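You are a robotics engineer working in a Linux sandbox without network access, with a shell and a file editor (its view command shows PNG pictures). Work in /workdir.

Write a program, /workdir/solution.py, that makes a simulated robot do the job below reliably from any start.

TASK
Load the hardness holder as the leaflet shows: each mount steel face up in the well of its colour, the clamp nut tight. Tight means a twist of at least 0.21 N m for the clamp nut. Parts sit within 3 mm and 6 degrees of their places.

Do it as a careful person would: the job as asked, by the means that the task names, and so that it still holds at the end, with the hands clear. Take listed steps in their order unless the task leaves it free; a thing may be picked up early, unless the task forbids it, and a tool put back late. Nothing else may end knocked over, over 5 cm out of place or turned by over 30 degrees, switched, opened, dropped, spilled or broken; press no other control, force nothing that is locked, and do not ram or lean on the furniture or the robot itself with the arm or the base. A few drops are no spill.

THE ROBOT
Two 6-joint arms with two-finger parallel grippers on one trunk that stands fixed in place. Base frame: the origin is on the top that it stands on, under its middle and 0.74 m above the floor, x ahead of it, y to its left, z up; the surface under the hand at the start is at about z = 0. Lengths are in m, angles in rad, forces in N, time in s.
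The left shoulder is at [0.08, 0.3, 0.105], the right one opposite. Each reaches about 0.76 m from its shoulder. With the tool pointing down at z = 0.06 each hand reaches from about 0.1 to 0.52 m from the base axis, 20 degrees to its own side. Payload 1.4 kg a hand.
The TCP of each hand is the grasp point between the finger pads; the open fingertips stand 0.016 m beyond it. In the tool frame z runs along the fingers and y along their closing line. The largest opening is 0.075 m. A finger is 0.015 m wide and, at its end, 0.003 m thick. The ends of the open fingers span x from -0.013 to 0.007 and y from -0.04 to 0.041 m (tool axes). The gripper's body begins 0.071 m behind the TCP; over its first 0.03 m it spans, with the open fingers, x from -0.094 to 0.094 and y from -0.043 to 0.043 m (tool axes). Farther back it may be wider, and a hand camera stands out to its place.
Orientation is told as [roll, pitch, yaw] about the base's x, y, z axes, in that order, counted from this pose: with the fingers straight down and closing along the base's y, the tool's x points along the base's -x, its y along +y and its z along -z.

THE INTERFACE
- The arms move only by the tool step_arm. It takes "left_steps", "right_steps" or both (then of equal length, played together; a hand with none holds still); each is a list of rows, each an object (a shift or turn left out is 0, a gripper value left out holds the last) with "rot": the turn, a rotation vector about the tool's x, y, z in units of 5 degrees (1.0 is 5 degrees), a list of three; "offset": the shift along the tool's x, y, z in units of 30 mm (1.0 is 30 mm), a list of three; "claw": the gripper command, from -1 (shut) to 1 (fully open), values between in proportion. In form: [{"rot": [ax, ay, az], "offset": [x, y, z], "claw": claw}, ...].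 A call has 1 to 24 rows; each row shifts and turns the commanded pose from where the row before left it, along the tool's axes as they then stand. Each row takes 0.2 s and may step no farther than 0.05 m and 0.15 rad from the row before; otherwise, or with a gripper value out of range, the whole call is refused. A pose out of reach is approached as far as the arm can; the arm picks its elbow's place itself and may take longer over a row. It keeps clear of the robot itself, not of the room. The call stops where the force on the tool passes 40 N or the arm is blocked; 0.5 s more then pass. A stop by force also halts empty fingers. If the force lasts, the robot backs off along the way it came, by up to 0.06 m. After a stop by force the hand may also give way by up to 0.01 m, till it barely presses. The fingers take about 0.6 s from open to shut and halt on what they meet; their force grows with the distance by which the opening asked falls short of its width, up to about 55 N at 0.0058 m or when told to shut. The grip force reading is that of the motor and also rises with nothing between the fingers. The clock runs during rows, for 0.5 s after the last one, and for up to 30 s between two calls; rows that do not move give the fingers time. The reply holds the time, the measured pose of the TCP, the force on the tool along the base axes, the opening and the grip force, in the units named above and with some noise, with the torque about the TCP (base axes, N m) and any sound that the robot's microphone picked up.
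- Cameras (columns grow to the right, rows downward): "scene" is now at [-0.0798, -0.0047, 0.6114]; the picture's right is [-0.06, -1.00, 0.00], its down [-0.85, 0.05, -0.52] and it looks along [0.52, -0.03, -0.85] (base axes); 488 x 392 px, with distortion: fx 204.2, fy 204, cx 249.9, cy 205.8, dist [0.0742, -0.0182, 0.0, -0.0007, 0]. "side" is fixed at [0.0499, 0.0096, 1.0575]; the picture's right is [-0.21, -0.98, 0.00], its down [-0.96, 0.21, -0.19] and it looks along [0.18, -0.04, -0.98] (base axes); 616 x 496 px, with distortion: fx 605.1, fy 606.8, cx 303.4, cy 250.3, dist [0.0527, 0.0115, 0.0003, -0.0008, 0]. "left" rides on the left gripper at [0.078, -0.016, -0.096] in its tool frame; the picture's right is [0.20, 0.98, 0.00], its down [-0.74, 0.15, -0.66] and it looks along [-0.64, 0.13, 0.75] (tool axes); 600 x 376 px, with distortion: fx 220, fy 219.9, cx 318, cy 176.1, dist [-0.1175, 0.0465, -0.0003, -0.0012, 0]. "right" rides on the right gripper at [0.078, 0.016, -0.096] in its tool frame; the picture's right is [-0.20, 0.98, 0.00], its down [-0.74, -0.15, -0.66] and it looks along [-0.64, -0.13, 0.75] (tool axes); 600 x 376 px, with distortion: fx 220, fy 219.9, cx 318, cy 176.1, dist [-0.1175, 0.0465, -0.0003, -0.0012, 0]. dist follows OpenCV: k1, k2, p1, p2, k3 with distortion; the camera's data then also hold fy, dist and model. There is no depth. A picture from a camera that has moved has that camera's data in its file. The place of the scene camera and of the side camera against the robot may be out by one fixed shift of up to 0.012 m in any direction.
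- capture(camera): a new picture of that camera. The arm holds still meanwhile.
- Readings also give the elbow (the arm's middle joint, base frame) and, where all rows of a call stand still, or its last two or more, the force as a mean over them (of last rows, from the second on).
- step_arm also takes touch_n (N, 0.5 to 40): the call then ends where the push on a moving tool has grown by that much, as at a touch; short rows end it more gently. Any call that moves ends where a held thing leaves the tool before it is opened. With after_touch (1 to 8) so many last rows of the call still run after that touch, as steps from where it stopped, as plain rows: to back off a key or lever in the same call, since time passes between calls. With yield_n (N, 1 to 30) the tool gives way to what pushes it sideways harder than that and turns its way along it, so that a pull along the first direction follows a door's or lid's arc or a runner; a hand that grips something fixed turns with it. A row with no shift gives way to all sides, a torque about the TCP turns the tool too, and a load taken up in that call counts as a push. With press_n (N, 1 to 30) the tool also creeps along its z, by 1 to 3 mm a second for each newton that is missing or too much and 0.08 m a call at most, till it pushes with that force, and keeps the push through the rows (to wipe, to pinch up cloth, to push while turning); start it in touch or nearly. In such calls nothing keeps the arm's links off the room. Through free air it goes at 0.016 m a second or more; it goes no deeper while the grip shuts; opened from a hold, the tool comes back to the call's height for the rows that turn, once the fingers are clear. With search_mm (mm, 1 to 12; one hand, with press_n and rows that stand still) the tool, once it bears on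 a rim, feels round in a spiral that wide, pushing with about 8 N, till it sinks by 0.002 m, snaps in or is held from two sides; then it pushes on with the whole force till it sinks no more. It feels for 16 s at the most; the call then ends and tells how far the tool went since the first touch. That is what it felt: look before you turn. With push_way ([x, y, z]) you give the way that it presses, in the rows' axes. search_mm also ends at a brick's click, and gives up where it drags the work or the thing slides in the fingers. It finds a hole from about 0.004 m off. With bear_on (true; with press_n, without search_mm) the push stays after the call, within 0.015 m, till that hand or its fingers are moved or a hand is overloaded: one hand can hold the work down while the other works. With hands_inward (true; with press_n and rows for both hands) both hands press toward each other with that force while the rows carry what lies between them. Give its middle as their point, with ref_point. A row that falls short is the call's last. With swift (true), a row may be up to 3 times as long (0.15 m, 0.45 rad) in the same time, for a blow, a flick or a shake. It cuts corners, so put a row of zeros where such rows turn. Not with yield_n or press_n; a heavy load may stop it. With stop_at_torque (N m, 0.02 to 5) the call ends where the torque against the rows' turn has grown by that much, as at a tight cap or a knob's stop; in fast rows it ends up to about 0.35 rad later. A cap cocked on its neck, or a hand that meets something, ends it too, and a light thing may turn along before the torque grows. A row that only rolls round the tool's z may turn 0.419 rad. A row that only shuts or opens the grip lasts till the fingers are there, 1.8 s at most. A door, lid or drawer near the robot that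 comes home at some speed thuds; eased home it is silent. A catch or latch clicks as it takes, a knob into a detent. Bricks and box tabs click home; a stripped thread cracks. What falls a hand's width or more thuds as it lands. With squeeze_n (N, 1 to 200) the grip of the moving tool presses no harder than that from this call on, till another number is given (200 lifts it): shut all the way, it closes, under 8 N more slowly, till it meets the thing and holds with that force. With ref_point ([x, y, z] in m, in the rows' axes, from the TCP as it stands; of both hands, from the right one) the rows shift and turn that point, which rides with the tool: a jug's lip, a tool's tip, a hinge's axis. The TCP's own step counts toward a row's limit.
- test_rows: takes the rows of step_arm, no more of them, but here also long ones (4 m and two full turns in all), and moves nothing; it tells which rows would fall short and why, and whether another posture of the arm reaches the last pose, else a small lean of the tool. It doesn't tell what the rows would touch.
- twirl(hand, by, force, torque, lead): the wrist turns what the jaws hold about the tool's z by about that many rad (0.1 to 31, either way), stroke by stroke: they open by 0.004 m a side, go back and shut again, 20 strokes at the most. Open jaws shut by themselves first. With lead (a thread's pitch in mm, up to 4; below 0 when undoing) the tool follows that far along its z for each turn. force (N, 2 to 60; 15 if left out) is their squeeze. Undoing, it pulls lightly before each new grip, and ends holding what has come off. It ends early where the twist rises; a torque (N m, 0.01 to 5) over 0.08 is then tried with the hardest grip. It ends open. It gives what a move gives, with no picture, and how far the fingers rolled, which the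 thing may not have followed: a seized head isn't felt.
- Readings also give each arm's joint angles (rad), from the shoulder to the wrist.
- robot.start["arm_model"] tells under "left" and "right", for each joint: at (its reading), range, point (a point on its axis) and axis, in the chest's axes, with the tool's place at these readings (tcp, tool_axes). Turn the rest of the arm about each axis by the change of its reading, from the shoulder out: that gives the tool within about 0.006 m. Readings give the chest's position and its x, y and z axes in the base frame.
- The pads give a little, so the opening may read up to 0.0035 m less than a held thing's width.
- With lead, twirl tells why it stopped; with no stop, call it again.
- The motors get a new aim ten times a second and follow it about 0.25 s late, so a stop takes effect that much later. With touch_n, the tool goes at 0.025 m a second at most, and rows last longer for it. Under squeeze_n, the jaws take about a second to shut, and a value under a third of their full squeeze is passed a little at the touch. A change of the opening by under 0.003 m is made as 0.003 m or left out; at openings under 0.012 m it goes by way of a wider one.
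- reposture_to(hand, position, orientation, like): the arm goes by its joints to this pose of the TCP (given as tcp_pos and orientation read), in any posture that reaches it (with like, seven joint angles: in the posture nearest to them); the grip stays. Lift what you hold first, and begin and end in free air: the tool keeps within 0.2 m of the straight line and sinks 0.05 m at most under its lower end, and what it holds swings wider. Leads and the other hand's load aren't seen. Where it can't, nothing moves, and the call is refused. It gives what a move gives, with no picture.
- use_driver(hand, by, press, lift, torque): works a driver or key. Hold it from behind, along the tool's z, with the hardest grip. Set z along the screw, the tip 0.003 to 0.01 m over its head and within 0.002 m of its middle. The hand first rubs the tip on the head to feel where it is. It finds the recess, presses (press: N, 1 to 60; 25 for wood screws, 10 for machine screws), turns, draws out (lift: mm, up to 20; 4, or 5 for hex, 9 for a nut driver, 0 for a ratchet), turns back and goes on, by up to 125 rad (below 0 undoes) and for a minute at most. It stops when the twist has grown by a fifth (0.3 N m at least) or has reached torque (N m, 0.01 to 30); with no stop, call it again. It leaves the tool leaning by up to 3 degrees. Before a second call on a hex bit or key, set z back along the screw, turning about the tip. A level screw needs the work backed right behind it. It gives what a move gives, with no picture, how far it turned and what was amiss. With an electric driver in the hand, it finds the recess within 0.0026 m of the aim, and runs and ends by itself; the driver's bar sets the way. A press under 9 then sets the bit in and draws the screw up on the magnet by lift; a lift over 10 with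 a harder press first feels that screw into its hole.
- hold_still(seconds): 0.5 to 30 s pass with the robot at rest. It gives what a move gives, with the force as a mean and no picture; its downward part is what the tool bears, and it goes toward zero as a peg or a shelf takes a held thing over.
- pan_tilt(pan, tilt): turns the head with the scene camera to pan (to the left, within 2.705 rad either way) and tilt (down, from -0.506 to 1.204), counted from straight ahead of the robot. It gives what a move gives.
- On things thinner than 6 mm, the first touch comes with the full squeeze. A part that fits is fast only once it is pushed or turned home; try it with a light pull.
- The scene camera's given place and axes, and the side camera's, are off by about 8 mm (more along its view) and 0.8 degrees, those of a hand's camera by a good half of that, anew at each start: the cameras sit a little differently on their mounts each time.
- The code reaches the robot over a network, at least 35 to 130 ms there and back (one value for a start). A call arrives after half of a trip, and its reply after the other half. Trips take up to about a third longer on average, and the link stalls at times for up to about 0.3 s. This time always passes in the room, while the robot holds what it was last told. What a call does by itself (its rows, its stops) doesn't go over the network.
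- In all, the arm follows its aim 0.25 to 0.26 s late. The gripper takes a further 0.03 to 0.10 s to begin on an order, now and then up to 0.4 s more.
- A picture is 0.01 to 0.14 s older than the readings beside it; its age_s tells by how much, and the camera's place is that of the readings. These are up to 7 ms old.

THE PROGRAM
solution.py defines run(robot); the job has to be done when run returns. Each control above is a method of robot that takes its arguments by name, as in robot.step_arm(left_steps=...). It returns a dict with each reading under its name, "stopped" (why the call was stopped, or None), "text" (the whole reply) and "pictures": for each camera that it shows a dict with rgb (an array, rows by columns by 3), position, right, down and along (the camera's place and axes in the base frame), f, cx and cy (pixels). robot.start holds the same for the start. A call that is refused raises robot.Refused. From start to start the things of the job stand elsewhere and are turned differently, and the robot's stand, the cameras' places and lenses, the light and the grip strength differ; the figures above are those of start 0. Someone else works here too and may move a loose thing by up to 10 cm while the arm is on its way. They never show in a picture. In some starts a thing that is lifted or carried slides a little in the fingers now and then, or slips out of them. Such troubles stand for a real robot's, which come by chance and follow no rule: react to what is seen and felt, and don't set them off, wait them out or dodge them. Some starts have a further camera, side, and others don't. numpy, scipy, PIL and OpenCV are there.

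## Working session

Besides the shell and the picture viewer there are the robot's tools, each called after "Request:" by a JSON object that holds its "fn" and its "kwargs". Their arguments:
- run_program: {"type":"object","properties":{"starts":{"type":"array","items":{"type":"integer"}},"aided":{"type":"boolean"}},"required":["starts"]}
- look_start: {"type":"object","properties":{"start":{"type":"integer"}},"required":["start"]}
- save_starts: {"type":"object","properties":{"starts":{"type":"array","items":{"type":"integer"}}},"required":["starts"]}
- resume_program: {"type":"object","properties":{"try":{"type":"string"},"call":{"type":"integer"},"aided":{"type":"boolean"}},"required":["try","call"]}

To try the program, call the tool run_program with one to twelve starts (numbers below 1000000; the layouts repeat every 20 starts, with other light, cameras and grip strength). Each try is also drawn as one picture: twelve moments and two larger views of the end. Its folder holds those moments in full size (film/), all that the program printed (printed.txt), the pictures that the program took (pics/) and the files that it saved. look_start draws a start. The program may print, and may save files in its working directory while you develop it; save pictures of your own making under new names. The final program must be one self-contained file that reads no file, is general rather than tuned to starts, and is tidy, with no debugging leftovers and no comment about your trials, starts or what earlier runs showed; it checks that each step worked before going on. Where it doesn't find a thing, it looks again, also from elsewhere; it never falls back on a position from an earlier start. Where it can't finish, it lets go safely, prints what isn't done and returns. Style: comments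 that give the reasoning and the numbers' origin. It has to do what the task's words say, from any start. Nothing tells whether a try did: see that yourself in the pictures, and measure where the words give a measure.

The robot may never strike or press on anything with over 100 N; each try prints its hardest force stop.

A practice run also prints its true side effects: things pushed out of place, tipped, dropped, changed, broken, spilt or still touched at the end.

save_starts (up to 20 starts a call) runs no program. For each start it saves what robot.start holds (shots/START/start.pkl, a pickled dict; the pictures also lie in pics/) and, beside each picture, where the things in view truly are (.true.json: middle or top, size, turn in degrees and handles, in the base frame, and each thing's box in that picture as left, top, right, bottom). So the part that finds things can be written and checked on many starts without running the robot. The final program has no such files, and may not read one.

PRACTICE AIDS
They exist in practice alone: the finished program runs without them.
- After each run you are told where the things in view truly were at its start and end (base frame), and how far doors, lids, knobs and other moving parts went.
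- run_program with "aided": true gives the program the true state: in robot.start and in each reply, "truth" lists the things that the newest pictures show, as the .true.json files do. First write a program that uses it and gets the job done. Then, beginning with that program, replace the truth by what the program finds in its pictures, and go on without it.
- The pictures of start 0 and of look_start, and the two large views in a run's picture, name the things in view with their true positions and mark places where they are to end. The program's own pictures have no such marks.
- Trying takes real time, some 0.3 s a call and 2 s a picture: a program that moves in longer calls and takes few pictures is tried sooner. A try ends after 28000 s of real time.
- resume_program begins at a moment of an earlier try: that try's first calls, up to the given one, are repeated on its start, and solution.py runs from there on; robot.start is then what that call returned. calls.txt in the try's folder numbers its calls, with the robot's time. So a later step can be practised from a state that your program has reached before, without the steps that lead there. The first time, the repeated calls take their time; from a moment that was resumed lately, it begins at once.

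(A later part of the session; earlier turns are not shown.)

```bash
cd /workdir; sed -n 331,620p src/h_job.py
```

```text
            raise Interrupted('things are not as they were seen before')
        for back, allowed in ((.017, [.004, .003, .004]), (0, [.002, .003, .0015])):
            for _ in range(3):
                arm.glide(*target(back), stride=.015)
                measure([part])
                p, R = arm.pose()
                miss = (np.abs((p - target(back)[0]) @ R) / allowed).max()
                if miss < 1:
                    break
            if miss > 2.5:
                arm.in_step = False
                raise Interrupted('something holds the hand back')

    def take(self, part):
        """Shut the fingers on a part, lift it, and see how it sits in them."""
        arm = self.arm
        arm.set_fingers(0, squeeze_n=SQUEEZE)
        arm.send([{}] * 2)
        p, R = arm.pose()
        note('  shut %.1f' % (arm.gap * 1e3))  #D
        # The pads give, so the reading is up to 3.5 mm short of the width.
        if not -.0055 < arm.gap - 2 * part.radius < .002:
            nothing_again = arm.gap < .004 and len(part.failed) > 1
            self.let_go(opening(part))
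            part.quality = 0.
            if nothing_again:
                self.world.dismiss(part, part.p)
            raise Interrupted('the fingers did not close on the part')
        arm.held, arm.grip = part, (R.T @ (part.p - p) * [1, 0, 1], R.T @ part.R)
        self.feel()
        arm.glide(p + .03 * UP, R, stride=.015)
        self.feel()
        # Pinched by its very edge, it would swivel at the first touch.
        reach = abs((arm.grip[0] - PINCH) @ arm.grip[1][:, 2])
        part.ill_held = reach > part.height / 2 + .001 + .002 * (part.kind == 'washer')
        part.failed, part.confirmed = [], True

    def feel(self):
        """Take a picture, and measure both the arm and the part that it holds."""
        arm = self.arm
        measure_grip(arm.look(), arm)
        note('  feel', arm.held, arm)  #D

    # -- putting down --

    def let_go(self, gap):
        """Open the fingers, and draw them up clear of the part."""
        arm = self.arm
        arm.held = None
        arm.set_fingers(gap)
        p, R = arm.pose()
        arm.glide(p + .04 * unit(UP - R[2, 1] * R[:, 1]), R, stride=.015, free=False)

    def free_hand(self):
        """Set down what is held: on a free spot, or failing that on whatever is under it."""
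        part = self.arm and self.arm.held
        for _ in range(3):
            if part and self.arm.held:
                with contextlib.suppress(Interrupted, GiveUp):
                    self.put(part, None)
                self.recover()
        if part and self.arm.held:
            self.sink(part, part.p[2] - part.height / 2 - self.world.drop(part), .003)
            self.let_go(opening(part))
            part.forget()

    def put(self, part, seat):
        """Put the held part in its seat if this grip allows, else down on the board."""
        arm = self.arm
        ways = (np.zeros(1), np.zeros(1), np.zeros(1), arm.grip[0][None], arm.grip[1][None])
        move = plan(self.world, self.arms, part, seat, {arm: ways})
        note('put', part, move)  #D
        if np.isinf(move.cost):
            raise GiveUp(f'there is nowhere to put the {part.name}')
        if move.final:
            self.insert(part, seat, move)
        else:
            self.set_down(part, move)

    def holding_at(self, p, R):
        """The tool's pose that puts the held part in this one."""
        place, axes = self.arm.grip
        return p - R @ axes.T @ place, R @ axes.T

    def set_down(self, part, move):
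        arm, world = self.arm, self.world
        arm.travel(arm.solve(*self.holding_at(move.p + .025 * UP, move.R))[0],
                   beyond=[arm.solve(*self.holding_at(move.p - .012 * UP, move.R))[0]])
        view = arm.look()
        measure_grip(view, arm)
        observe(view, world, self.near(move.p))
        if any(np.linalg.norm((centre - move.p)[:2]) < radius + part.solids[0][1] + .008
               for centre, _, radius, _ in world.cylinders([part])):
            raise Interrupted('the spot is no longer free')
        arm.glide(*self.holding_at(move.p + .006 * UP, move.R), stride=.015)
        self.feel()
        # Aiming 3 mm too low makes sure of the touch and presses with some 3 N.
        p, R = arm.pose()
        arm.glide(p - (part.p[2] - part.rise(part.R) - BOARD[4] + .003) * UP, R, stride=.006,
                  free=False)
        if tilt(part.R) < 1:
            part.R = turn(2, spin(part.R))
        else:
            part.R = rotation(np.cross(part.R[:, 2], unit(part.R[:, 2] * [1, 1, 0]))) @ part.R
        part.p = np.r_[part.p[:2], BOARD[4] + part.rise(part.R)]
        part.quality, part.ill_held = 0., False
        self.let_go(opening(part))
        observe(arm.look(), world, [part])
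        note('  set down', part)  #D

    def line_up(self, part, seat, R, first):
        """Bring the held part to 1.5 mm over its seat's rim. Gives how far it is off the middle.

        A joint that reverses stops some mm off, but one that keeps its way stops where it did the
        step before. So all six come in from one side in even steps, which teach their lags.
        """
        arm = self.arm

        def posture(steps):
            p, tool = self.holding_at(seat.p + (seat.rim - seat.floor + .0015) * UP, R)
            q = arm.solve(p, tool)[0]
            step = q - arm.solve(p + .005 * UP, tool)[0]
            step = np.where(np.abs(step) > .004, step, np.copysign(.004, np.round(step, 3) + 1e-6))
            return np.clip(q - steps * step + BACKLASH * np.sign(step), JOINT_LOW, JOINT_HIGH)

        if first:
            arm.travel(posture(5.5), posture(3), beyond=[arm.solve(
                *self.holding_at(seat.p - .012 * UP, R))[0]])
            self.feel()
        else:
            arm.follow([posture(3.5)], stride=.015)
        for steps in (2, 1, 0):
            arm.follow([posture(steps)], stride=.015)
            if steps < 2:
                self.feel()
        return np.linalg.norm((part.p - part.height / 2 * part.R[:, 2] - seat.p)[:2])

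    def sink(self, part, level, beyond):
        """Lower the held part straight down till its underside should be at this level.

        The aim goes `beyond` it, and the arm gives 1 N for each mm. Tells how far it falls short.
        """
        arm = self.arm
        p, R = arm.pose()
        arm.glide(p - (part.p[2] - part.height / 2 - level + beyond) * UP, R, stride=.008,
                  free=False)
        self.feel()
        return part.p[2] - part.height / 2 - level

    def enter(self, part, seat, move):
        """Line the held part up, and feel that it goes over the rim. False if it will not."""
        depth, stuck = min(seat.rim - seat.floor, .006), 0
        for attempt in range(8):
            miss = self.line_up(part, seat, move.R, attempt == 0)
            note('  lined up %.1f' % (miss * 1e3), 'yaw %.1f' % np.degrees(wrap(spin(part.R) - spin(move.R))))  #D
            if miss < PLAY * (1 + .4 * attempt):
                if self.sink(part, seat.rim - depth, .007 - depth) < depth / 2:
                    return True
                note('  STUCK')  #D
                stuck += 1
                if stuck > 2:
                    break
            elif attempt == 3:
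                self.arm.in_step = False
                self.recover()
        return False

    def insert(self, part, seat, move):
        """Enter the held part, lower it home, let go and look."""
        if not self.enter(part, seat, move):
            part.ill_held = True        # so it is set down and taken afresh
            raise Interrupted('the part does not go in')
        if part.kind == 'cover':
            self.find_pins(part, seat, move)
        self.sink(part, seat.floor, .003)
        self.let_go(2 * part.radius + .007)
        self.check(part, seat.p, self.arm.look())

    def find_pins(self, cover, seat, move):
        """Turn the cover, which is on the stud by now, till its holes go over the guide pins."""
        arm = self.arm
        self.sink(cover, FLOOR + self.world.pins[0].height + .002, 0)
        for twist in (0, .02, -.02, .04, -.04):
            p, R = arm.pose()
            error = wrap(spin(move.R) - spin(cover.R))
            note('  cover yaw %.2f' % np.degrees(error))  #D
            # 0.008 rad is the holes' 0.5 mm of room, out at the pins.
            if twist or abs(error) > .008:
                arm.glide(p, turn(2, error + twist) @ R, free=False)
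            if self.sink(cover, seat.floor + .008, .001) < .003:
                return
            note('  STUCK on pins')  #D
        raise Interrupted('the cover does not go over the pins')

    # -- the nut --

    def screw_down(self, nut, home):
        """Put the nut on and run it down, by strokes of the wrist, till it is tight at `home`."""
        seat = Seat(nut, (0, 0), THREAD_START, STUD[3])
        before, heights = np.inf, []
        # It is given up when 8 strokes have not brought it down by a third of a turn.
        while len(heights) < 9 or min(heights[-8:]) < min(heights[:-8]) - THREAD_PITCH / 3:
            self.load({nut: seat})
            heights.append(nut.p[2])
            try:
                yaws = self.reach_nut(nut)
                # The nut's height reads 0.2 mm too high.
                left = (nut.p[2] - home - .0002) / THREAD_PITCH * 2 * np.pi
                note('STATE', nut, self.arm, 'left %.1f' % left, self.arm.pose()[0] * 1e3)  #D
                sinking, before = nut.p[2] < before - .0002, nut.p[2]
                if left > 1.5 and sinking:
                    # Under so light a grip the fingers slip over the corners at 0.2 N m.
                    self.arm.set_fingers(0, squeeze_n=12)
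                    self.arm.send([{}] * 3)
                    self.arm.follow(self.on_nut(nut, yaws[:int(left / STROKE_STEP)])[1:],
                                    free=False, rest=0)
                elif self.tighten(len(yaws) * STROKE_STEP):
                    self.let_go(NUT_OPENING)
                    self.check(nut, home * UP, self.arm.look())
                    self.tight = nut.seated
                    if not self.tight:
                        raise GiveUp('the clamp nut has gone stiff before it was home')
                    return
                self.arm.set_fingers(NUT_OPENING)
            except Interrupted as why:
                note('INTERRUPTED', why)  #D
                with contextlib.suppress(Interrupted):
                    self.arm.set_fingers(NUT_OPENING)
                self.recover()
        raise GiveUp('the clamp nut does not go down')

    def on_nut(self, nut, yaws, lift=0.):
        """The postures of a stroke: the pads are on the nut's flats, and follow its thread."""
        rise = lift + .003 + PINCH[2] - THREAD_PITCH * (yaws[0] - yaws) / (2 * np.pi)
        return self.arm.solve(nut.p + rise[:, None] * UP, turn(2, yaws) @ DOWN)[0]

    def reach_nut(self, nut):
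        """Bring the open fingers round the nut, turned back for a stroke. Gives that stroke's yaws."""
        strokes = {arm: stroke_yaws(arm, nut.p + PINCH) for arm in self.arms}
        self.use(max(strokes, key=lambda arm: len(strokes[arm]) + 6 * (arm is self.arm)))
        arm, yaws = self.arm, strokes[self.arm]
        if len(yaws) < 4:
            raise GiveUp('neither hand can turn the clamp nut')
        if np.linalg.norm(arm.pose()[0] - nut.p - PINCH) < .012:
            q = self.on_nut(nut, yaws, -.001)       # the last stroke has lowered it by so much
            arm.follow(q[np.abs(q[:, 5] - arm.q[5]).argmin()::-1])
        else:
            arm.travel(self.on_nut(nut, yaws, .03)[0], gap=NUT_OPENING,
                       beyond=self.on_nut(nut, yaws, -.012)[:1])
            for lift in (.015, 0):
                arm.look()
                arm.follow(self.on_nut(nut, yaws, lift)[:1], stride=.015)
        fit = refit(arm.look(), self.world, nut, (nut.p * UP, np.eye(3)),
                    np.diag([.001, .001, .002]), [])
        note('  nut %.2f' % fit.support, fit.p * 1e3)  #D
        if fit.support < .5:
            self.let_go(NUT_OPENING)
            self.check(nut, nut.p * UP, arm.look())
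            raise Interrupted('the nut is not where it was')
        nut.p = fit.p
        return yaws

    def tighten(self, stroke):
        """Turn the nut by small steps in a hard grip. False if the stroke ends before it is tight."""
        arm = self.arm
        arm.set_fingers(0, squeeze_n=50)
        arm.send([{}] * 3)
        if arm.gap < 2 * .0165 - .0055:
            raise Interrupted('the fingers did not close on the nut')
        turned, twists = 0, [0, 0]
        # Once it is home the twist grows by 1 N m for each rad.
        while min(twists[-2:]) < TIGHT:
            step = .06 if twists[-1] < .22 else .03
            turned += step
            if turned > min(stroke, 2.):
                return False
            arm.roll(step)
            twists.append(arm.torque[2])
        note('  twists', np.array(twists) * 100)  #D
        return True
```

Request:
{"fn": "run_program", "kwargs": {"starts": [83,91,96,90,92,84,85,94,97,98,99], "aided": true}}

```text
start 83: the program ran to its end; ended at 950 s after 624 calls; force stops 0; side effects: none; picture: runs/020_start83/film.png
truly, at the start (base frame, m): polished mount middle [0.404, 0.165, 0.02], turned 8.0 degrees; polished mount middle [0.23, -0.245, 0.02], turned -23.0 degrees; polished mount middle [0.402, -0.021, 0.02], turned -56.0 degrees; polished mount middle [0.202, -0.369, 0.02], turned 158.0 degrees; polished mount middle [0.294, 0.255, 0.015], turned -3.0 degrees; polished mount middle [0.287, 0.178, 0.02], turned 168.0 degrees; guide pin middle [0.244, 0.013, 0.027], turned -118.0 degrees; guide pin middle [0.289, 0.023, 0.027], turned -88.0 degrees; window cover middle [0.355, -0.305, 0.02], turned -90.0 degrees; clamp washer middle [0.23, 0.165, 0.02], turned -90.0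 degrees; clamp nut middle [0.344, 0.175, 0.018], turned 87.0 degrees; blue t-shirt middle [0.312, 0.372, 0.044], its own corners (two of the hem, then the upper outer ends) [[0.32, 0.278, 0.003], [0.294, 0.382, 0.002], [0.441, 0.291, 0.012], [0.253, 0.303, 0.001]], the middle of its top edge [0.344, 0.482, 0.005], 12% lying open; hardness holder leaflet middle [0.579, -0.16, 0.133], turned -92.0 degrees; grey kit board middle [0.315, -0.1, 0.011], turned -90.0 degrees; holder base middle [0.28, -0.1, 0.045], turned -90.0 degrees; yellow duster middle [0.267, -0.589, 0.018], its own corners [[0.304, -0.517, 0.001], [0.345, -0.631, 0.001], [0.293, -0.664, 0.016], [0.185, -0.599, 0.001]], 23% lying open
truly, at the end (base frame, m): polished mount middle [0.28, -0.154, 0.032], turned -90.0 degrees; polished mount middle [0.327, -0.127, 0.032], turned -90.0 degrees; polished mount middle [0.327, -0.073, 0.032], turned -90.0 degrees; polished mount middle [0.28, -0.046, 0.032], turned -90.0 degrees; polished mount middle [0.234, -0.073, 0.032], turned -90.0 degrees; polished mount middle [0.233, -0.128, 0.032], turned -89.0 degrees; guide pin middle [0.214, -0.1, 0.039], turned -118.0 degrees; guide pin middle [0.346, -0.1, 0.039], turned -118.0 degrees; window cover middle [0.28, -0.101, 0.052], turned 90.0 degrees; clamp washer middle [0.28, -0.101, 0.064], turned 106.0 degrees; clamp nut middle [0.28, -0.1, 0.074], turned -2.0 degrees; blue t-shirt middle [0.312, 0.372, 0.043], its own corners (two of the hem, then the upper outer ends) [[0.32, 0.278, 0.003], [0.294, 0.382, 0.002], [0.442, 0.292, 0.012], [0.253, 0.303, 0.001]], the middle of its top edge [0.344, 0.482, 0.005], 12% lying open; yellow duster middle [0.267, -0.589, 0.018], its own corners [[0.304, -0.517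, 0.001], [0.345, -0.631, 0.001], [0.293, -0.664, 0.016], [0.185, -0.599, 0.001]], 23% lying open; holder base middle [0.28, -0.1, 0.045], turned -90.0 degrees; hardness holder leaflet middle [0.579, -0.16, 0.133], turned -92.0 degrees; grey kit board middle [0.315, -0.1, 0.011], turned -90.0 degrees
The holder is loaded and tight.
calls 624 clock 949.7 real 2587

start 91: the program ran to its end; ended at 935 s after 607 calls; force stops 0; side effects: none; picture: runs/020_start91/film.png
truly, at the start (base frame, m): polished mount middle [0.429, 0.3, 0.02], turned -126.0 degrees; polished mount middle [0.407, 0.15, 0.02], turned 99.0 degrees; polished mount middle [0.366, 0.409, 0.015], turned -173.0 degrees; polished mount middle [0.178, -0.246, 0.015], turned -9.0 degrees; polished mount middle [0.422, 0.092, 0.02], turned -14.0 degrees; polished mount middle [0.227, 0.389, 0.016], turned 151.0 degrees; guide pin middle [0.416, -0.027, 0.027], turned 178.0 degrees; guide pin middle [0.327, 0.207, 0.027], turned -169.0 degrees; window cover middle [0.355, -0.199, 0.02], turned 178.0 degrees; clamp washer middle [0.23, 0.315, 0.02], turned -90.0 degrees; clamp nut middle [0.159, 0.08, 0.008], turned 135.0 degrees; yellow duster middle [0.267, -0.439, 0.018], its own corners [[0.304, -0.367, 0.001], [0.345, -0.481, 0.001], [0.293, -0.514, 0.016], [0.185, -0.449, 0.001]], 23% lying open; blue t-shirt middle [0.312, 0.522, 0.044], its own corners (two of the hem, then the upper outer ends) [[0.32, 0.428, 0.003], [0.294, 0.532, 0.002], [0.441, 0.441, 0.012], [0.253, 0.453, 0.001]], the middle of its top edge [0.344, 0.632, 0.005], 12% lying open; grey kit board middle [0.315, 0.05, 0.011], turned -90.0 degrees; holder base middle [0.28, 0.05, 0.045], turned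 -90.0 degrees; hardness holder leaflet middle [0.596, 0.045, 0.133], turned -91.0 degrees
truly, at the end (base frame, m): polished mount middle [0.28, -0.004, 0.032], turned -89.0 degrees; polished mount middle [0.327, 0.023, 0.032], turned -93.0 degrees; polished mount middle [0.327, 0.077, 0.032], turned -89.0 degrees; polished mount middle [0.28, 0.104, 0.032], turned -89.0 degrees; polished mount middle [0.234, 0.077, 0.032], turned -90.0 degrees; polished mount middle [0.234, 0.023, 0.032], turned -90.0 degrees; guide pin middle [0.214, 0.05, 0.039], turned -151.0 degrees; guide pin middle [0.346, 0.05, 0.039], turned 57.0 degrees; window cover middle [0.28, 0.051, 0.052], turned -90.0 degrees; clamp washer middle [0.279, 0.05, 0.064], turned -61.0 degrees; clamp nut middle [0.28, 0.05, 0.074], turned 81.0 degrees; blue t-shirt middle [0.312, 0.522, 0.043], its own corners (two of the hem, then the upper outer ends) [[0.32, 0.428, 0.003], [0.294, 0.532, 0.002], [0.442, 0.441, 0.012], [0.253, 0.453, 0.001]], the middle of its top edge [0.344, 0.632, 0.005], 12% lying open; yellow duster middle [0.267, -0.439, 0.018], its own corners [[0.304, -0.367, 0.001], [0.345, -0.481, 0.001], [0.293, -0.514, 0.016], [0.185, -0.449, 0.001]], 23% lying open; holder base middle [0.28, 0.05, 0.045], turned -90.0 degrees; grey kit board middle [0.315, 0.05, 0.011], turned -90.0 degrees
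The holder is loaded and tight.
calls 607 clock 934.9 real 2218

start 96: the program ran to its end; ended at 1001 s after 625 calls; force stops 0; side effects: none; picture: runs/020_start96/film.png
truly, at the start (base frame, m): polished mount middle [0.307, 0.306, 0.015], turned 6.0 degrees; polished mount middle [0.133, -0.126, 0.01], turned -130.0 degrees; polished mount middle [0.412, 0.077, 0.02], turned -89.0 degrees; polished mount middle [0.162, -0.069, 0.01], turned -173.0 degrees; polished mount middle [0.313, 0.214, 0.02], turned 176.0 degrees; polished mount middle [0.274, 0.105, 0.02], turned -98.0 degrees; guide pin middle [0.171, 0.066, 0.017], turned -39.0 degrees; guide pin middle [0.212, 0.107, 0.027], turned -63.0 degrees; window cover middle [0.355, -0.255, 0.02], turned -90.0 degrees; clamp washer middle [0.23, 0.215, 0.02], turned -90.0 degrees; clamp nut middle [0.414, 0.162, 0.018], turned -34.0 degrees; blue t-shirt middle [0.312, 0.422, 0.044], its own corners (two of the hem, then the upper outer ends) [[0.32, 0.328, 0.003], [0.294, 0.432, 0.002], [0.441, 0.341, 0.012], [0.253, 0.353, 0.001]], the middle of its top edge [0.344, 0.532, 0.005], 12% lying open; grey kit board middle [0.315, -0.05, 0.011], turned -90.0 degrees; holder base middle [0.28, -0.05, 0.045], turned -90.0 degrees; hardness holder leaflet middle [0.574, -0.05, 0.133], turned -88.0 degrees; yellow duster middle [0.267, -0.539, 0.018], its own corners [[0.304, -0.467, 0.001], [0.345, -0.581, 0.001], [0.293, -0.614, 0.016], [0.185, -0.549, 0.001]], 23% lying open
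truly, at the end (base frame, m): polished mount middle [0.28, -0.105, 0.032], turned -89.0 degrees; polished mount middle [0.327, -0.077, 0.032], turned -93.0 degrees; polished mount middle [0.326, -0.023, 0.032], turned -91.0 degrees; polished mount middle [0.28, 0.004, 0.032], turned -89.0 degrees; polished mount middle [0.233, -0.023, 0.032], turned -91.0 degrees; polished mount middle [0.233, -0.077, 0.032], turned -91.0 degrees; guide pin middle [0.214, -0.05, 0.039], turned 155.0 degrees; guide pin middle [0.346, -0.05, 0.039], turned -92.0 degrees; window cover middle [0.28, -0.05, 0.052], turned -90.0 degrees; clamp washer middle [0.28, -0.05, 0.064], turned 136.0 degrees; clamp nut middle [0.28, -0.05, 0.074], turned -55.0 degrees; blue t-shirt middle [0.312, 0.422, 0.044], its own corners (two of the hem, then the upper outer ends) [[0.32, 0.328, 0.003], [0.294, 0.432, 0.002], [0.441, 0.341, 0.012], [0.253, 0.353, 0.001]], the middle of its top edge [0.344, 0.532, 0.005], 12% lying open; yellow duster middle [0.267, -0.539, 0.018], its own corners [[0.304, -0.467, 0.001], [0.345, -0.581, 0.001], [0.293, -0.614, 0.016], [0.185, -0.549, 0.001]], 23% lying open; holder base middle [0.28, -0.05, 0.045], turned -90.0 degrees; grey kit board middle [0.315, -0.05, 0.011], turned -90.0 degrees
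The holder is loaded and tight.
calls 625 clock 1001.4 real 2263

start 90: the program ran to its end; ended at 855 s after 558 calls; force stops 0; side effects: none; picture: runs/020_start90/film.png
truly, at the start (base frame, m): polished mount middle [0.395, 0.242, 0.02], turned 58.0 degrees; polished mount middle [0.21, -0.186, 0.02], turned -86.0 degrees; polished mount middle [0.338, 0.149, 0.02], turned 159.0 degrees; polished mount middle [0.414, -0.094, 0.02], turned -124.0 degrees; polished mount middle [0.133, 0.12, 0.01], turned -50.0 degrees; polished mount middle [0.212, 0.346, 0.01], turned -10.0 degrees; guide pin middle [0.179, 0.026, 0.017], turned 153.0 degrees; guide pin middle [0.326, 0.23, 0.027], turned 149.0 degrees; window cover middle [0.349, -0.222, 0.02], turned -177.0 degrees; clamp washer middle [0.23, 0.265, 0.02], turned -90.0 degrees; clamp nut middle [0.201, 0.146, 0.018], turned 5.0 degrees; blue t-shirt middle [0.312, 0.472, 0.044], its own corners (two of the hem, then the upper outer ends) [[0.32, 0.378, 0.003], [0.294, 0.482, 0.002], [0.441, 0.391, 0.012], [0.253, 0.403, 0.001]], the middle of its top edge [0.344, 0.582, 0.005], 12% lying open; yellow duster middle [0.267, -0.489, 0.018], its own corners [[0.304, -0.417, 0.001], [0.345, -0.531, 0.001], [0.293, -0.564, 0.016], [0.185, -0.499, 0.001]], 23% lying open; hardness holder leaflet middle [0.564, 0.012, 0.133], turned -86.0 degrees; grey kit board middle [0.315, 0.0, 0.011], turned -90.0 degrees; holder base middle [0.28, 0.0, 0.045], turned -90.0 degrees
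truly, at the end (base frame, m): polished mount middle [0.28, -0.053, 0.032], turned -93.0 degrees; polished mount middle [0.327, -0.027, 0.032], turned -91.0 degrees; polished mount middle [0.326, 0.027, 0.032], turned -92.0 degrees; polished mount middle [0.28, 0.054, 0.032], turned -91.0 degrees; polished mount middle [0.233, 0.028, 0.032], turned -89.0 degrees; polished mount middle [0.233, -0.026, 0.032], turned -90.0 degrees; guide pin middle [0.346, 0.0, 0.039], turned -87.0 degrees; guide pin middle [0.214, 0.0, 0.039], turned 104.0 degrees; window cover middle [0.28, 0.001, 0.052], turned -90.0 degrees; clamp washer middle [0.281, 0.0, 0.064], turned 61.0 degrees; clamp nut middle [0.28, 0.0, 0.074], turned 8.0 degrees; blue t-shirt middle [0.312, 0.472, 0.044], its own corners (two of the hem, then the upper outer ends) [[0.32, 0.378, 0.003], [0.294, 0.482, 0.002], [0.441, 0.391, 0.012], [0.253, 0.403, 0.001]], the middle of its top edge [0.344, 0.582, 0.005], 12% lying open; yellow duster middle [0.267, -0.489, 0.018], its own corners [[0.304, -0.417, 0.001], [0.345, -0.531, 0.001], [0.293, -0.564, 0.016], [0.185, -0.499, 0.001]], 23% lying open
The holder is loaded and tight.
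calls 558 clock 855.3 real 1809

start 92: the program ran to its end; ended at 840 s after 533 calls; force stops 0; side effects: none; picture: runs/020_start92/film.png
truly, at the start (base frame, m): polished mount middle [0.36, 0.083, 0.02], turned -102.0 degrees; polished mount middle [0.16, -0.18, 0.02], turned -13.0 degrees; polished mount middle [0.251, 0.201, 0.02], turned 162.0 degrees; polished mount middle [0.196, -0.281, 0.02], turned 172.0 degrees; polished mount middle [0.264, 0.339, 0.016], turned 152.0 degrees; polished mount middle [0.162, 0.324, 0.02], turned -57.0 degrees; guide pin middle [0.291, 0.281, 0.027], turned 31.0 degrees; guide pin middle [0.354, 0.023, 0.027], turned 140.0 degrees; window cover middle [0.305, -0.205, 0.02], turned -90.0 degrees; clamp washer middle [0.18, 0.265, 0.02], turned -90.0 degrees; clamp nut middle [0.131, 0.146, 0.013], turned 37.0 degrees; blue t-shirt middle [0.262, 0.472, 0.044], its own corners (two of the hem, then the upper outer ends) [[0.27, 0.378, 0.003], [0.244, 0.482, 0.002], [0.391, 0.391, 0.012], [0.203, 0.403, 0.001]], the middle of its top edge [0.294, 0.582, 0.005], 12% lying open; hardness holder leaflet middle [0.545, -0.047, 0.133], turned -88.0 degrees; yellow duster middle [0.217, -0.489, 0.018], its own corners [[0.254, -0.417, 0.001], [0.295, -0.531, 0.001], [0.243, -0.564, 0.016], [0.135, -0.499, 0.001]], 23% lying open; grey kit board middle [0.265, 0.0, 0.011], turned -90.0 degrees; holder base middle [0.23, 0.0, 0.045], turned -90.0 degrees
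truly, at the end (base frame, m): polished mount middle [0.23, -0.053, 0.032], turned -90.0 degrees; polished mount middle [0.277, -0.026, 0.032], turned -89.0 degrees; polished mount middle [0.277, 0.027, 0.032], turned -94.0 degrees; polished mount middle [0.23, 0.054, 0.032], turned -89.0 degrees; polished mount middle [0.183, 0.027, 0.032], turned -91.0 degrees; polished mount middle [0.183, -0.027, 0.032], turned -89.0 degrees; guide pin middle [0.164, 0.0, 0.039], turned 32.0 degrees; guide pin middle [0.296, 0.0, 0.039], turned -71.0 degrees; window cover middle [0.23, 0.0, 0.052], turned -90.0 degrees; clamp washer middle [0.229, 0.0, 0.064], turned 15.0 degrees; clamp nut middle [0.23, 0.0, 0.074], turned -36.0 degrees; blue t-shirt middle [0.262, 0.472, 0.044], its own corners (two of the hem, then the upper outer ends) [[0.27, 0.378, 0.003], [0.244, 0.482, 0.002], [0.391, 0.391, 0.012], [0.203, 0.403, 0.001]], the middle of its top edge [0.294, 0.582, 0.005], 12% lying open; yellow duster middle [0.217, -0.489, 0.018], its own corners [[0.254, -0.417, 0.001], [0.295, -0.531, 0.001], [0.243, -0.564, 0.016], [0.135, -0.499, 0.001]], 23% lying open
The holder is loaded and tight.
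calls 533 clock 840.0 real 1824

start 84: the program ran to its end; ended at 1871 s after 1247 calls; force stops 0; side effects: none; picture: runs/020_start84/film.png
truly, at the start (base frame, m): polished mount middle [0.382, 0.266, 0.02], turned -40.0 degrees; polished mount middle [0.202, -0.274, 0.02], turned 180.0 degrees; polished mount middle [0.394, 0.125, 0.02], turned -171.0 degrees; polished mount middle [0.155, -0.235, 0.01], turned 110.0 degrees; polished mount middle [0.299, 0.121, 0.02], turned 36.0 degrees; polished mount middle [0.143, 0.286, 0.01], turned -87.0 degrees; guide pin middle [0.404, -0.088, 0.027], turned -81.0 degrees; guide pin middle [0.405, 0.216, 0.027], turned 178.0 degrees; window cover middle [0.355, -0.205, 0.02], turned -90.0 degrees; clamp washer middle [0.23, 0.265, 0.02], turned -90.0 degrees; clamp nut middle [0.28, 0.286, 0.018], turned 76.0 degrees; blue t-shirt middle [0.312, 0.472, 0.044], its own corners (two of the hem, then the upper outer ends) [[0.32, 0.378, 0.003], [0.294, 0.482, 0.002], [0.441, 0.391, 0.012], [0.253, 0.403, 0.001]], the middle of its top edge [0.344, 0.582, 0.005], 12% lying open; yellow duster middle [0.267, -0.489, 0.018], its own corners [[0.304, -0.417, 0.001], [0.345, -0.531, 0.001], [0.293, -0.564, 0.016], [0.185, -0.499, 0.001]], 23% lying open; hardness holder leaflet middle [0.572, 0.034, 0.133], turned -95.0 degrees; grey kit board middle [0.315, 0.0, 0.011], turned -90.0 degrees; holder base middle [0.28, 0.0, 0.045], turned -90.0 degrees
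truly, at the end (base frame, m): polished mount middle [0.28, -0.054, 0.032], turned -89.0 degrees; polished mount middle [0.327, -0.027, 0.032], turned -90.0 degrees; polished mount middle [0.327, 0.027, 0.032], turned -90.0 degrees; polished mount middle [0.28, 0.054, 0.032], turned -91.0 degrees; polished mount middle [0.233, 0.027, 0.032], turned -89.0 degrees; polished mount middle [0.233, -0.027, 0.032], turned -90.0 degrees; guide pin middle [0.346, 0.0, 0.039], turned -35.0 degrees; guide pin middle [0.226, 0.005, 0.036], turned 99.0 degrees; window cover middle [0.355, -0.205, 0.02], turned -90.0 degrees; clamp washer middle [0.23, 0.265, 0.02], turned -90.0 degrees; clamp nut middle [0.28, 0.286, 0.018], turned 77.0 degrees; yellow duster middle [0.267, -0.489, 0.018], its own corners [[0.304, -0.417, 0.001], [0.345, -0.531, 0.001], [0.293, -0.564, 0.016], [0.185, -0.499, 0.001]], 23% lying open; blue t-shirt middle [0.306, 0.469, 0.038], its own corners (two of the hem, then the upper outer ends) [[0.321, 0.377, 0.002], [0.293, 0.482, 0.002], [0.443, 0.394, 0.012], [0.252, 0.401, 0.001]], the middle of its top edge [0.345, 0.582, 0.004], 13% lying open; hardness holder leaflet middle [0.572, 0.034, 0.133], turned -95.0 degrees; grey kit board middle [0.315, 0.0, 0.011], turned -90.0 degrees; holder base middle [0.28, 0.0, 0.045], turned -90.0 degrees
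      ~~~~~^^^^^^
  File "solution.py", line 681, in look
    view = View(self.robot.capture(camera=self.hand)['pictures'][self.hand])
                ~~~~~~~~~~~~~~~~~~^^^^^^^^^^^^^^^^^^
  File "solution.py", line 2193, in call
    if time.time() - s.t0 > 4200: raise RuntimeError('dev time limit')
                                  ^^^^^^^^^^^^^^^^^^^^^^^^^^^^^^^^^^^^
RuntimeError: dev time limit

calls 1247 clock 1870.8 real 4201

start 85: the program ran to its end; ended at 1010 s after 648 calls; force stops 0; side effects: none; picture: runs/020_start85/film.png
truly, at the start (base frame, m): polished mount middle [0.282, 0.224, 0.02], turned 28.0 degrees; polished mount middle [0.174, -0.377, 0.01], turned 147.0 degrees; polished mount middle [0.231, 0.113, 0.02], turned 95.0 degrees; polished mount middle [0.404, -0.109, 0.02], turned 78.0 degrees; polished mount middle [0.178, 0.22, 0.015], turned -100.0 degrees; polished mount middle [0.359, 0.242, 0.015], turned -16.0 degrees; guide pin middle [0.233, 0.204, 0.027], turned 49.0 degrees; guide pin middle [0.283, 0.054, 0.027], turned 13.0 degrees; window cover middle [0.355, -0.305, 0.02], turned -90.0 degrees; clamp washer middle [0.23, 0.165, 0.02], turned -90.0 degrees; clamp nut middle [0.329, 0.04, 0.018], turned -94.0 degrees; blue t-shirt middle [0.312, 0.372, 0.044], its own corners (two of the hem, then the upper outer ends) [[0.32, 0.278, 0.003], [0.294, 0.382, 0.002], [0.441, 0.291, 0.012], [0.253, 0.303, 0.001]], the middle of its top edge [0.344, 0.482, 0.005], 12% lying open; hardness holder leaflet middle [0.571, -0.149, 0.133], turned -92.0 degrees; grey kit board middle [0.315, -0.1, 0.011], turned -90.0 degrees; holder base middle [0.28, -0.1, 0.045], turned -90.0 degrees; yellow duster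 middle [0.267, -0.589, 0.018], its own corners [[0.304, -0.517, 0.001], [0.345, -0.631, 0.001], [0.293, -0.664, 0.016], [0.185, -0.599, 0.001]], 23% lying open
truly, at the end (base frame, m): polished mount middle [0.28, -0.155, 0.032], turned -90.0 degrees; polished mount middle [0.327, -0.127, 0.032], turned -90.0 degrees; polished mount middle [0.327, -0.073, 0.032], turned -90.0 degrees; polished mount middle [0.281, -0.046, 0.032], turned -92.0 degrees; polished mount middle [0.233, -0.074, 0.032], turned -90.0 degrees; polished mount middle [0.234, -0.127, 0.032], turned -89.0 degrees; guide pin middle [0.215, -0.1, 0.039], turned -40.0 degrees; guide pin middle [0.346, -0.1, 0.039], turned 11.0 degrees; window cover middle [0.281, -0.1, 0.052], turned -90.0 degrees; clamp washer middle [0.28, -0.099, 0.064], turned 0.0 degrees; clamp nut middle [0.28, -0.1, 0.074], turned -115.0 degrees; blue t-shirt middle [0.312, 0.372, 0.044], its own corners (two of the hem, then the upper outer ends) [[0.32, 0.278, 0.003], [0.294, 0.382, 0.002], [0.441, 0.291, 0.012], [0.253, 0.303, 0.001]], the middle of its top edge [0.344, 0.482, 0.005], 12% lying open; yellow duster middle [0.267, -0.589, 0.018], its own corners [[0.304, -0.517, 0.001], [0.345, -0.631, 0.001], [0.293, -0.664, 0.016], [0.185, -0.599, 0.001]], 23% lying open; holder base middle [0.28, -0.1, 0.045], turned -90.0 degrees; grey kit board middle [0.315, -0.1, 0.011], turned -90.0 degrees; hardness holder leaflet middle [0.571, -0.149, 0.133], turned -92.0 degrees
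The holder is loaded and tight.
calls 648 clock 1010.1 real 2095

start 94: the program ran to its end; ended at 936 s after 597 calls; force stops 0; side effects: none; picture: runs/020_start94/film.png
truly, at the start (base frame, m): polished mount middle [0.402, 0.213, 0.02], turned 165.0 degrees; polished mount middle [0.153, 0.062, 0.01], turned -63.0 degrees; polished mount middle [0.33, 0.127, 0.02], turned -92.0 degrees; polished mount middle [0.136, -0.242, 0.01], turned 27.0 degrees; polished mount middle [0.399, -0.094, 0.02], turned 21.0 degrees; polished mount middle [0.227, 0.14, 0.02], turned -80.0 degrees; guide pin middle [0.259, 0.307, 0.027], turned -117.0 degrees; guide pin middle [0.329, 0.21, 0.027], turned 59.0 degrees; window cover middle [0.282, -0.293, 0.02], turned 146.0 degrees; clamp washer middle [0.23, 0.265, 0.02], turned -90.0 degrees; clamp nut middle [0.39, 0.158, 0.018], turned -60.0 degrees; blue t-shirt middle [0.312, 0.472, 0.044], its own corners (two of the hem, then the upper outer ends) [[0.32, 0.378, 0.003], [0.294, 0.482, 0.002], [0.441, 0.391, 0.012], [0.253, 0.403, 0.001]], the middle of its top edge [0.344, 0.582, 0.005], 12% lying open; yellow duster middle [0.267, -0.489, 0.018], its own corners [[0.304, -0.417, 0.001], [0.345, -0.531, 0.001], [0.293, -0.564, 0.016], [0.185, -0.499, 0.001]], 23% lying open; grey kit board middle [0.315, 0.0, 0.011], turned -90.0 degrees; holder base middle [0.28, 0.0, 0.045], turned -90.0 degrees; hardness holder leaflet middle [0.594, -0.022, 0.133], turned -90.0 degrees
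truly, at the end (base frame, m): polished mount middle [0.28, -0.053, 0.032], turned -90.0 degrees; polished mount middle [0.326, -0.027, 0.032], turned -90.0 degrees; polished mount middle [0.327, 0.027, 0.032], turned -91.0 degrees; polished mount middle [0.28, 0.054, 0.032], turned -89.0 degrees; polished mount middle [0.233, 0.027, 0.032], turned -90.0 degrees; polished mount middle [0.233, -0.027, 0.032], turned -90.0 degrees; guide pin middle [0.214, 0.0, 0.039], turned 48.0 degrees; guide pin middle [0.346, 0.0, 0.039], turned -76.0 degrees; window cover middle [0.28, 0.0, 0.052], turned 90.0 degrees; clamp washer middle [0.279, 0.0, 0.064], turned -166.0 degrees; clamp nut middle [0.28, 0.0, 0.074], turned -126.0 degrees; blue t-shirt middle [0.312, 0.472, 0.044], its own corners (two of the hem, then the upper outer ends) [[0.32, 0.378, 0.003], [0.294, 0.482, 0.002], [0.441, 0.391, 0.012], [0.253, 0.403, 0.001]], the middle of its top edge [0.344, 0.582, 0.005], 12% lying open; yellow duster middle [0.267, -0.489, 0.018], its own corners [[0.304, -0.417, 0.001], [0.345, -0.531, 0.001], [0.293, -0.564, 0.016], [0.185, -0.499, 0.001]], 23% lying open
The holder is loaded and tight.
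calls 597 clock 936.3 real 2145

start 97: the program ran to its end; ended at 833 s after 558 calls; force stops 0; side effects: none; picture: runs/020_start97/film.png
truly, at the start (base frame, m): polished mount middle [0.408, 0.226, 0.02], turned 104.0 degrees; polished mount middle [0.168, -0.247, 0.01], turned -38.0 degrees; polished mount middle [0.285, 0.2, 0.02], turned 159.0 degrees; polished mount middle [0.16, 0.038, 0.01], turned -118.0 degrees; polished mount middle [0.405, 0.165, 0.02], turned -106.0 degrees; polished mount middle [0.173, 0.283, 0.01], turned -156.0 degrees; guide pin middle [0.234, 0.321, 0.027], turned -179.0 degrees; guide pin middle [0.218, 0.143, 0.027], turned 81.0 degrees; window cover middle [0.326, -0.283, 0.02], turned -128.0 degrees; clamp washer middle [0.23, 0.265, 0.02], turned -90.0 degrees; clamp nut middle [0.368, 0.321, 0.018], turned 27.0 degrees; blue t-shirt middle [0.312, 0.472, 0.044], its own corners (two of the hem, then the upper outer ends) [[0.32, 0.378, 0.003], [0.294, 0.482, 0.002], [0.441, 0.391, 0.012], [0.253, 0.403, 0.001]], the middle of its top edge [0.344, 0.582, 0.005], 12% lying open; yellow duster middle [0.267, -0.489, 0.018], its own corners [[0.304, -0.417, 0.001], [0.345, -0.531, 0.001], [0.293, -0.564, 0.016], [0.185, -0.499, 0.001]], 23% lying open; hardness holder leaflet middle [0.593, -0.048, 0.133], turned -90.0 degrees; grey kit board middle [0.315, 0.0, 0.011], turned -90.0 degrees; holder base middle [0.28, 0.0, 0.045], turned -90.0 degrees
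truly, at the end (base frame, m): polished mount middle [0.28, -0.054, 0.032], turned -95.0 degrees; polished mount middle [0.326, -0.027, 0.032], turned -91.0 degrees; polished mount middle [0.327, 0.027, 0.032], turned -91.0 degrees; polished mount middle [0.28, 0.054, 0.032], turned -89.0 degrees; polished mount middle [0.233, 0.027, 0.032], turned -90.0 degrees; polished mount middle [0.233, -0.028, 0.032], turned -87.0 degrees; guide pin middle [0.214, 0.0, 0.039], turned 27.0 degrees; guide pin middle [0.346, 0.0, 0.039], turned -114.0 degrees; window cover middle [0.28, 0.0, 0.052], turned -90.0 degrees; clamp washer middle [0.28, 0.0, 0.064], turned 75.0 degrees; clamp nut middle [0.28, 0.0, 0.074], turned -48.0 degrees; blue t-shirt middle [0.312, 0.472, 0.044], its own corners (two of the hem, then the upper outer ends) [[0.32, 0.378, 0.003], [0.294, 0.482, 0.002], [0.441, 0.391, 0.012], [0.253, 0.403, 0.001]], the middle of its top edge [0.344, 0.582, 0.005], 12% lying open; yellow duster middle [0.267, -0.489, 0.018], its own corners [[0.304, -0.417, 0.001], [0.345, -0.531, 0.001], [0.293, -0.564, 0.016], [0.185, -0.499, 0.001]], 23% lying open
The holder is loaded and tight.
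calls 558 clock 833.4 real 1732

start 98: the program ran to its end; ended at 2289 s after 1188 calls; force stops 0; side effects: none; picture: runs/020_start98/film.png
truly, at the start (base frame, m): polished mount middle [0.351, 0.201, 0.02], turned 96.0 degrees; polished mount middle [0.227, -0.389, 0.02], turned 37.0 degrees; polished mount middle [0.414, -0.047, 0.02], turned 138.0 degrees; polished mount middle [0.244, -0.331, 0.02], turned -72.0 degrees; polished mount middle [0.32, 0.112, 0.02], turned 162.0 degrees; polished mount middle [0.404, 0.075, 0.02], turned -89.0 degrees; guide pin middle [0.204, 0.253, 0.017], turned 120.0 degrees; guide pin middle [0.286, 0.201, 0.027], turned 6.0 degrees; window cover middle [0.355, -0.305, 0.02], turned -90.0 degrees; clamp washer middle [0.23, 0.165, 0.02], turned -90.0 degrees; clamp nut middle [0.277, 0.034, 0.018], turned -98.0 degrees; blue t-shirt middle [0.312, 0.372, 0.044], its own corners (two of the hem, then the upper outer ends) [[0.32, 0.278, 0.003], [0.294, 0.382, 0.002], [0.441, 0.291, 0.012], [0.253, 0.303, 0.001]], the middle of its top edge [0.344, 0.482, 0.005], 12% lying open; grey kit board middle [0.315, -0.1, 0.011], turned -90.0 degrees; holder base middle [0.28, -0.1, 0.045], turned -90.0 degrees; hardness holder leaflet middle [0.562, -0.098, 0.133], turned -89.0 degrees; yellow duster middle [0.267, -0.589, 0.018], its own corners [[0.304, -0.517, 0.001], [0.345, -0.631, 0.001], [0.293, -0.664, 0.016], [0.185, -0.599, 0.001]], 23% lying open
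truly, at the end (base frame, m): polished mount middle [0.28, -0.154, 0.032], turned -89.0 degrees; polished mount middle [0.327, -0.127, 0.032], turned -91.0 degrees; polished mount middle [0.327, -0.073, 0.032], turned -88.0 degrees; polished mount middle [0.28, -0.046, 0.032], turned -90.0 degrees; polished mount middle [0.233, -0.073, 0.032], turned -90.0 degrees; polished mount middle [0.234, -0.127, 0.037], turned 4.0 degrees; guide pin middle [0.204, 0.253, 0.017], turned 120.0 degrees; guide pin middle [0.286, 0.201, 0.027], turned 6.0 degrees; window cover middle [0.355, -0.305, 0.02], turned -90.0 degrees; clamp washer middle [0.23, 0.165, 0.02], turned -90.0 degrees; clamp nut middle [0.277, 0.034, 0.018], turned -98.0 degrees; blue t-shirt middle [0.312, 0.372, 0.044], its own corners (two of the hem, then the upper outer ends) [[0.32, 0.278, 0.003], [0.294, 0.382, 0.002], [0.441, 0.291, 0.012], [0.253, 0.303, 0.001]], the middle of its top edge [0.344, 0.482, 0.005], 12% lying open; yellow duster middle [0.267, -0.589, 0.018], its own corners [[0.304, -0.517, 0.001], [0.345, -0.631, 0.001], [0.293, -0.664, 0.016], [0.185, -0.599, 0.001]], 23% lying open; holder base middle [0.28, -0.1, 0.045], turned -90.0 degrees; grey kit board middle [0.315, -0.1, 0.011], turned -90.0 degrees; hardness holder leaflet middle [0.562, -0.098, 0.133], turned -89.0 degrees
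Stopped: the white mount was not found.
Not done: the white mount is not in its place; the first guide pin is not in its place; the second guide pin is not in its place; the window cover is not in its place; the washer is not in its place; the clamp nut is not in its place; the clamp nut is not tight.
calls 1188 clock 2289.3 real 3018

start 99: the program ran to its end; ended at 797 s after 491 calls; force stops 0; side effects: none; picture: runs/020_start99/film.png
truly, at the start (base frame, m): polished mount middle [0.379, 0.18, 0.02], turned 0.0 degrees; polished mount middle [0.155, 0.004, 0.01], turned -148.0 degrees; polished mount middle [0.295, 0.193, 0.02], turned 43.0 degrees; polished mount middle [0.207, -0.273, 0.02], turned 54.0 degrees; polished mount middle [0.375, 0.13, 0.02], turned -171.0 degrees; polished mount middle [0.311, 0.071, 0.02], turned 169.0 degrees; guide pin middle [0.181, 0.239, 0.017], turned -37.0 degrees; guide pin middle [0.35, 0.222, 0.027], turned -176.0 degrees; window cover middle [0.355, -0.305, 0.02], turned -90.0 degrees; clamp washer middle [0.23, 0.165, 0.02], turned -90.0 degrees; clamp nut middle [0.39, 0.019, 0.018], turned -83.0 degrees; blue t-shirt middle [0.312, 0.372, 0.044], its own corners (two of the hem, then the upper outer ends) [[0.32, 0.278, 0.003], [0.294, 0.382, 0.002], [0.441, 0.291, 0.012], [0.253, 0.303, 0.001]], the middle of its top edge [0.344, 0.482, 0.005], 12% lying open; grey kit board middle [0.315, -0.1, 0.011], turned -90.0 degrees; hardness holder leaflet middle [0.556, -0.101, 0.133], turned -90.0 degrees; holder base middle [0.28, -0.1, 0.045], turned -90.0 degrees; yellow duster middle [0.267, -0.589, 0.018], its own corners [[0.304, -0.517, 0.001], [0.345, -0.631, 0.001], [0.293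, -0.664, 0.016], [0.185, -0.599, 0.001]], 23% lying open
truly, at the end (base frame, m): polished mount middle [0.281, -0.154, 0.032], turned -91.0 degrees; polished mount middle [0.327, -0.127, 0.032], turned -90.0 degrees; polished mount middle [0.327, -0.073, 0.032], turned -90.0 degrees; polished mount middle [0.28, -0.046, 0.032], turned -91.0 degrees; polished mount middle [0.233, -0.073, 0.032], turned -89.0 degrees; polished mount middle [0.233, -0.127, 0.032], turned -90.0 degrees; guide pin middle [0.346, -0.1, 0.039], turned 113.0 degrees; guide pin middle [0.214, -0.1, 0.039], turned 139.0 degrees; window cover middle [0.281, -0.1, 0.052], turned -90.0 degrees; clamp washer middle [0.279, -0.1, 0.064], turned 105.0 degrees; clamp nut middle [0.28, -0.1, 0.074], turned -99.0 degrees; blue t-shirt middle [0.312, 0.372, 0.044], its own corners (two of the hem, then the upper outer ends) [[0.32, 0.278, 0.003], [0.294, 0.382, 0.002], [0.441, 0.291, 0.012], [0.253, 0.303, 0.001]], the middle of its top edge [0.344, 0.482, 0.005], 12% lying open; yellow duster middle [0.267, -0.589, 0.018], its own corners [[0.304, -0.517, 0.001], [0.345, -0.631, 0.001], [0.293, -0.664, 0.016], [0.185, -0.599, 0.001]], 23% lying open; holder base middle [0.28, -0.1, 0.045], turned -90.0 degrees; grey kit board middle [0.315, -0.1, 0.011], turned -90.0 degrees; hardness holder leaflet middle [0.556, -0.101, 0.133], turned -90.0 degrees
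The holder is loaded and tight.
calls 491 clock 796.9 real 1740
```

```bash
cd /workdir; grep -n "plan\|INTERR\|GAVE\|STUCK\|twists\|SEATED" runs/020_start98/out.txt | cut -c1-230 | head -60
```

```text
13:39 plan blue (-36.6 -231.7 20.0 T0 y18) q2.9 seen true(-36 -231 20 T0 y18) right cost 0.0 yaw 0 pitch 0 FINAL [ 0. 54. 32.] T0
31:71 SEATED blue (-0.4 53.7 32.0 T0 y-0) q1.0 seen true(0 54 32 T0 y0)
32:71 plan white (123.6 175.4 20.0 T0 y0) q2.8 seen true(124 175 20 T0 y1) left cost 0.5 yaw 285 pitch -8 FINAL [-46.8 -27.   32. ] T0
44:93 INTERRUPTED a part has slipped out of the fingers
110:253 GAVE UP the white mount was not found
111:253 plan yellow (40.0 211.9 20.0 T0 y-108) q4.0 seen true(40 212 20 T0 y-108) left cost 0.0 yaw 282 pitch 0 FINAL [-46.8  27.   32. ] T0
128:281   STUCK
135:294 SEATED yellow (-47.3 26.8 31.9 T0 y-0) q1.0 seen true(-47 27 32 T0 y0)
136:294 plan black (71.1 301.8 20.0 T0 y-174) q3.4 seen true(71 301 20 T0 y-174) left cost 1.6 yaw 0 pitch 8 FINAL [ -0. -54.  32.] T0
154:326 SEATED black (0.4 -54.1 31.9 T0 y0) q1.0 seen true(0 -54 32 T0 y1)
155:326 plan red (-53.1 -289.5 19.9 T0 y127) q4.9 seen true(-53 -289 20 T0 y127) right cost 0.0 yaw 270 pitch 0 FINAL [ 46.8 -27.   32. ] T0
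170:355 SEATED red (46.7 -27.6 31.9 T0 y-0) q1.0 seen true(47 -27 32 T0 y-1)
171:355 plan green (133.8 52.6 20.0 T0 y-132) q3.6 seen true(134 53 20 T0 y-131) right cost 0.2 yaw 0 pitch -8 FINAL [46.8 27.  32. ] T0
186:380 SEATED green (46.7 26.4 31.8 T0 y1) q1.0 seen true(47 27 32 T0 y2)
355:790 GAVE UP the white mount was not found
390:876 plan white (-46.7 -22.7 32.0 T0 y19) q2.7 seen true(-46 -27 37 T90 y94) right cost 0.0 yaw 114 pitch 0 FINAL [-46.8 -27.   32. ] T0
393:880 INTERRUPTED the part is not where it was
522:1187 GAVE UP the white mount was not found
```

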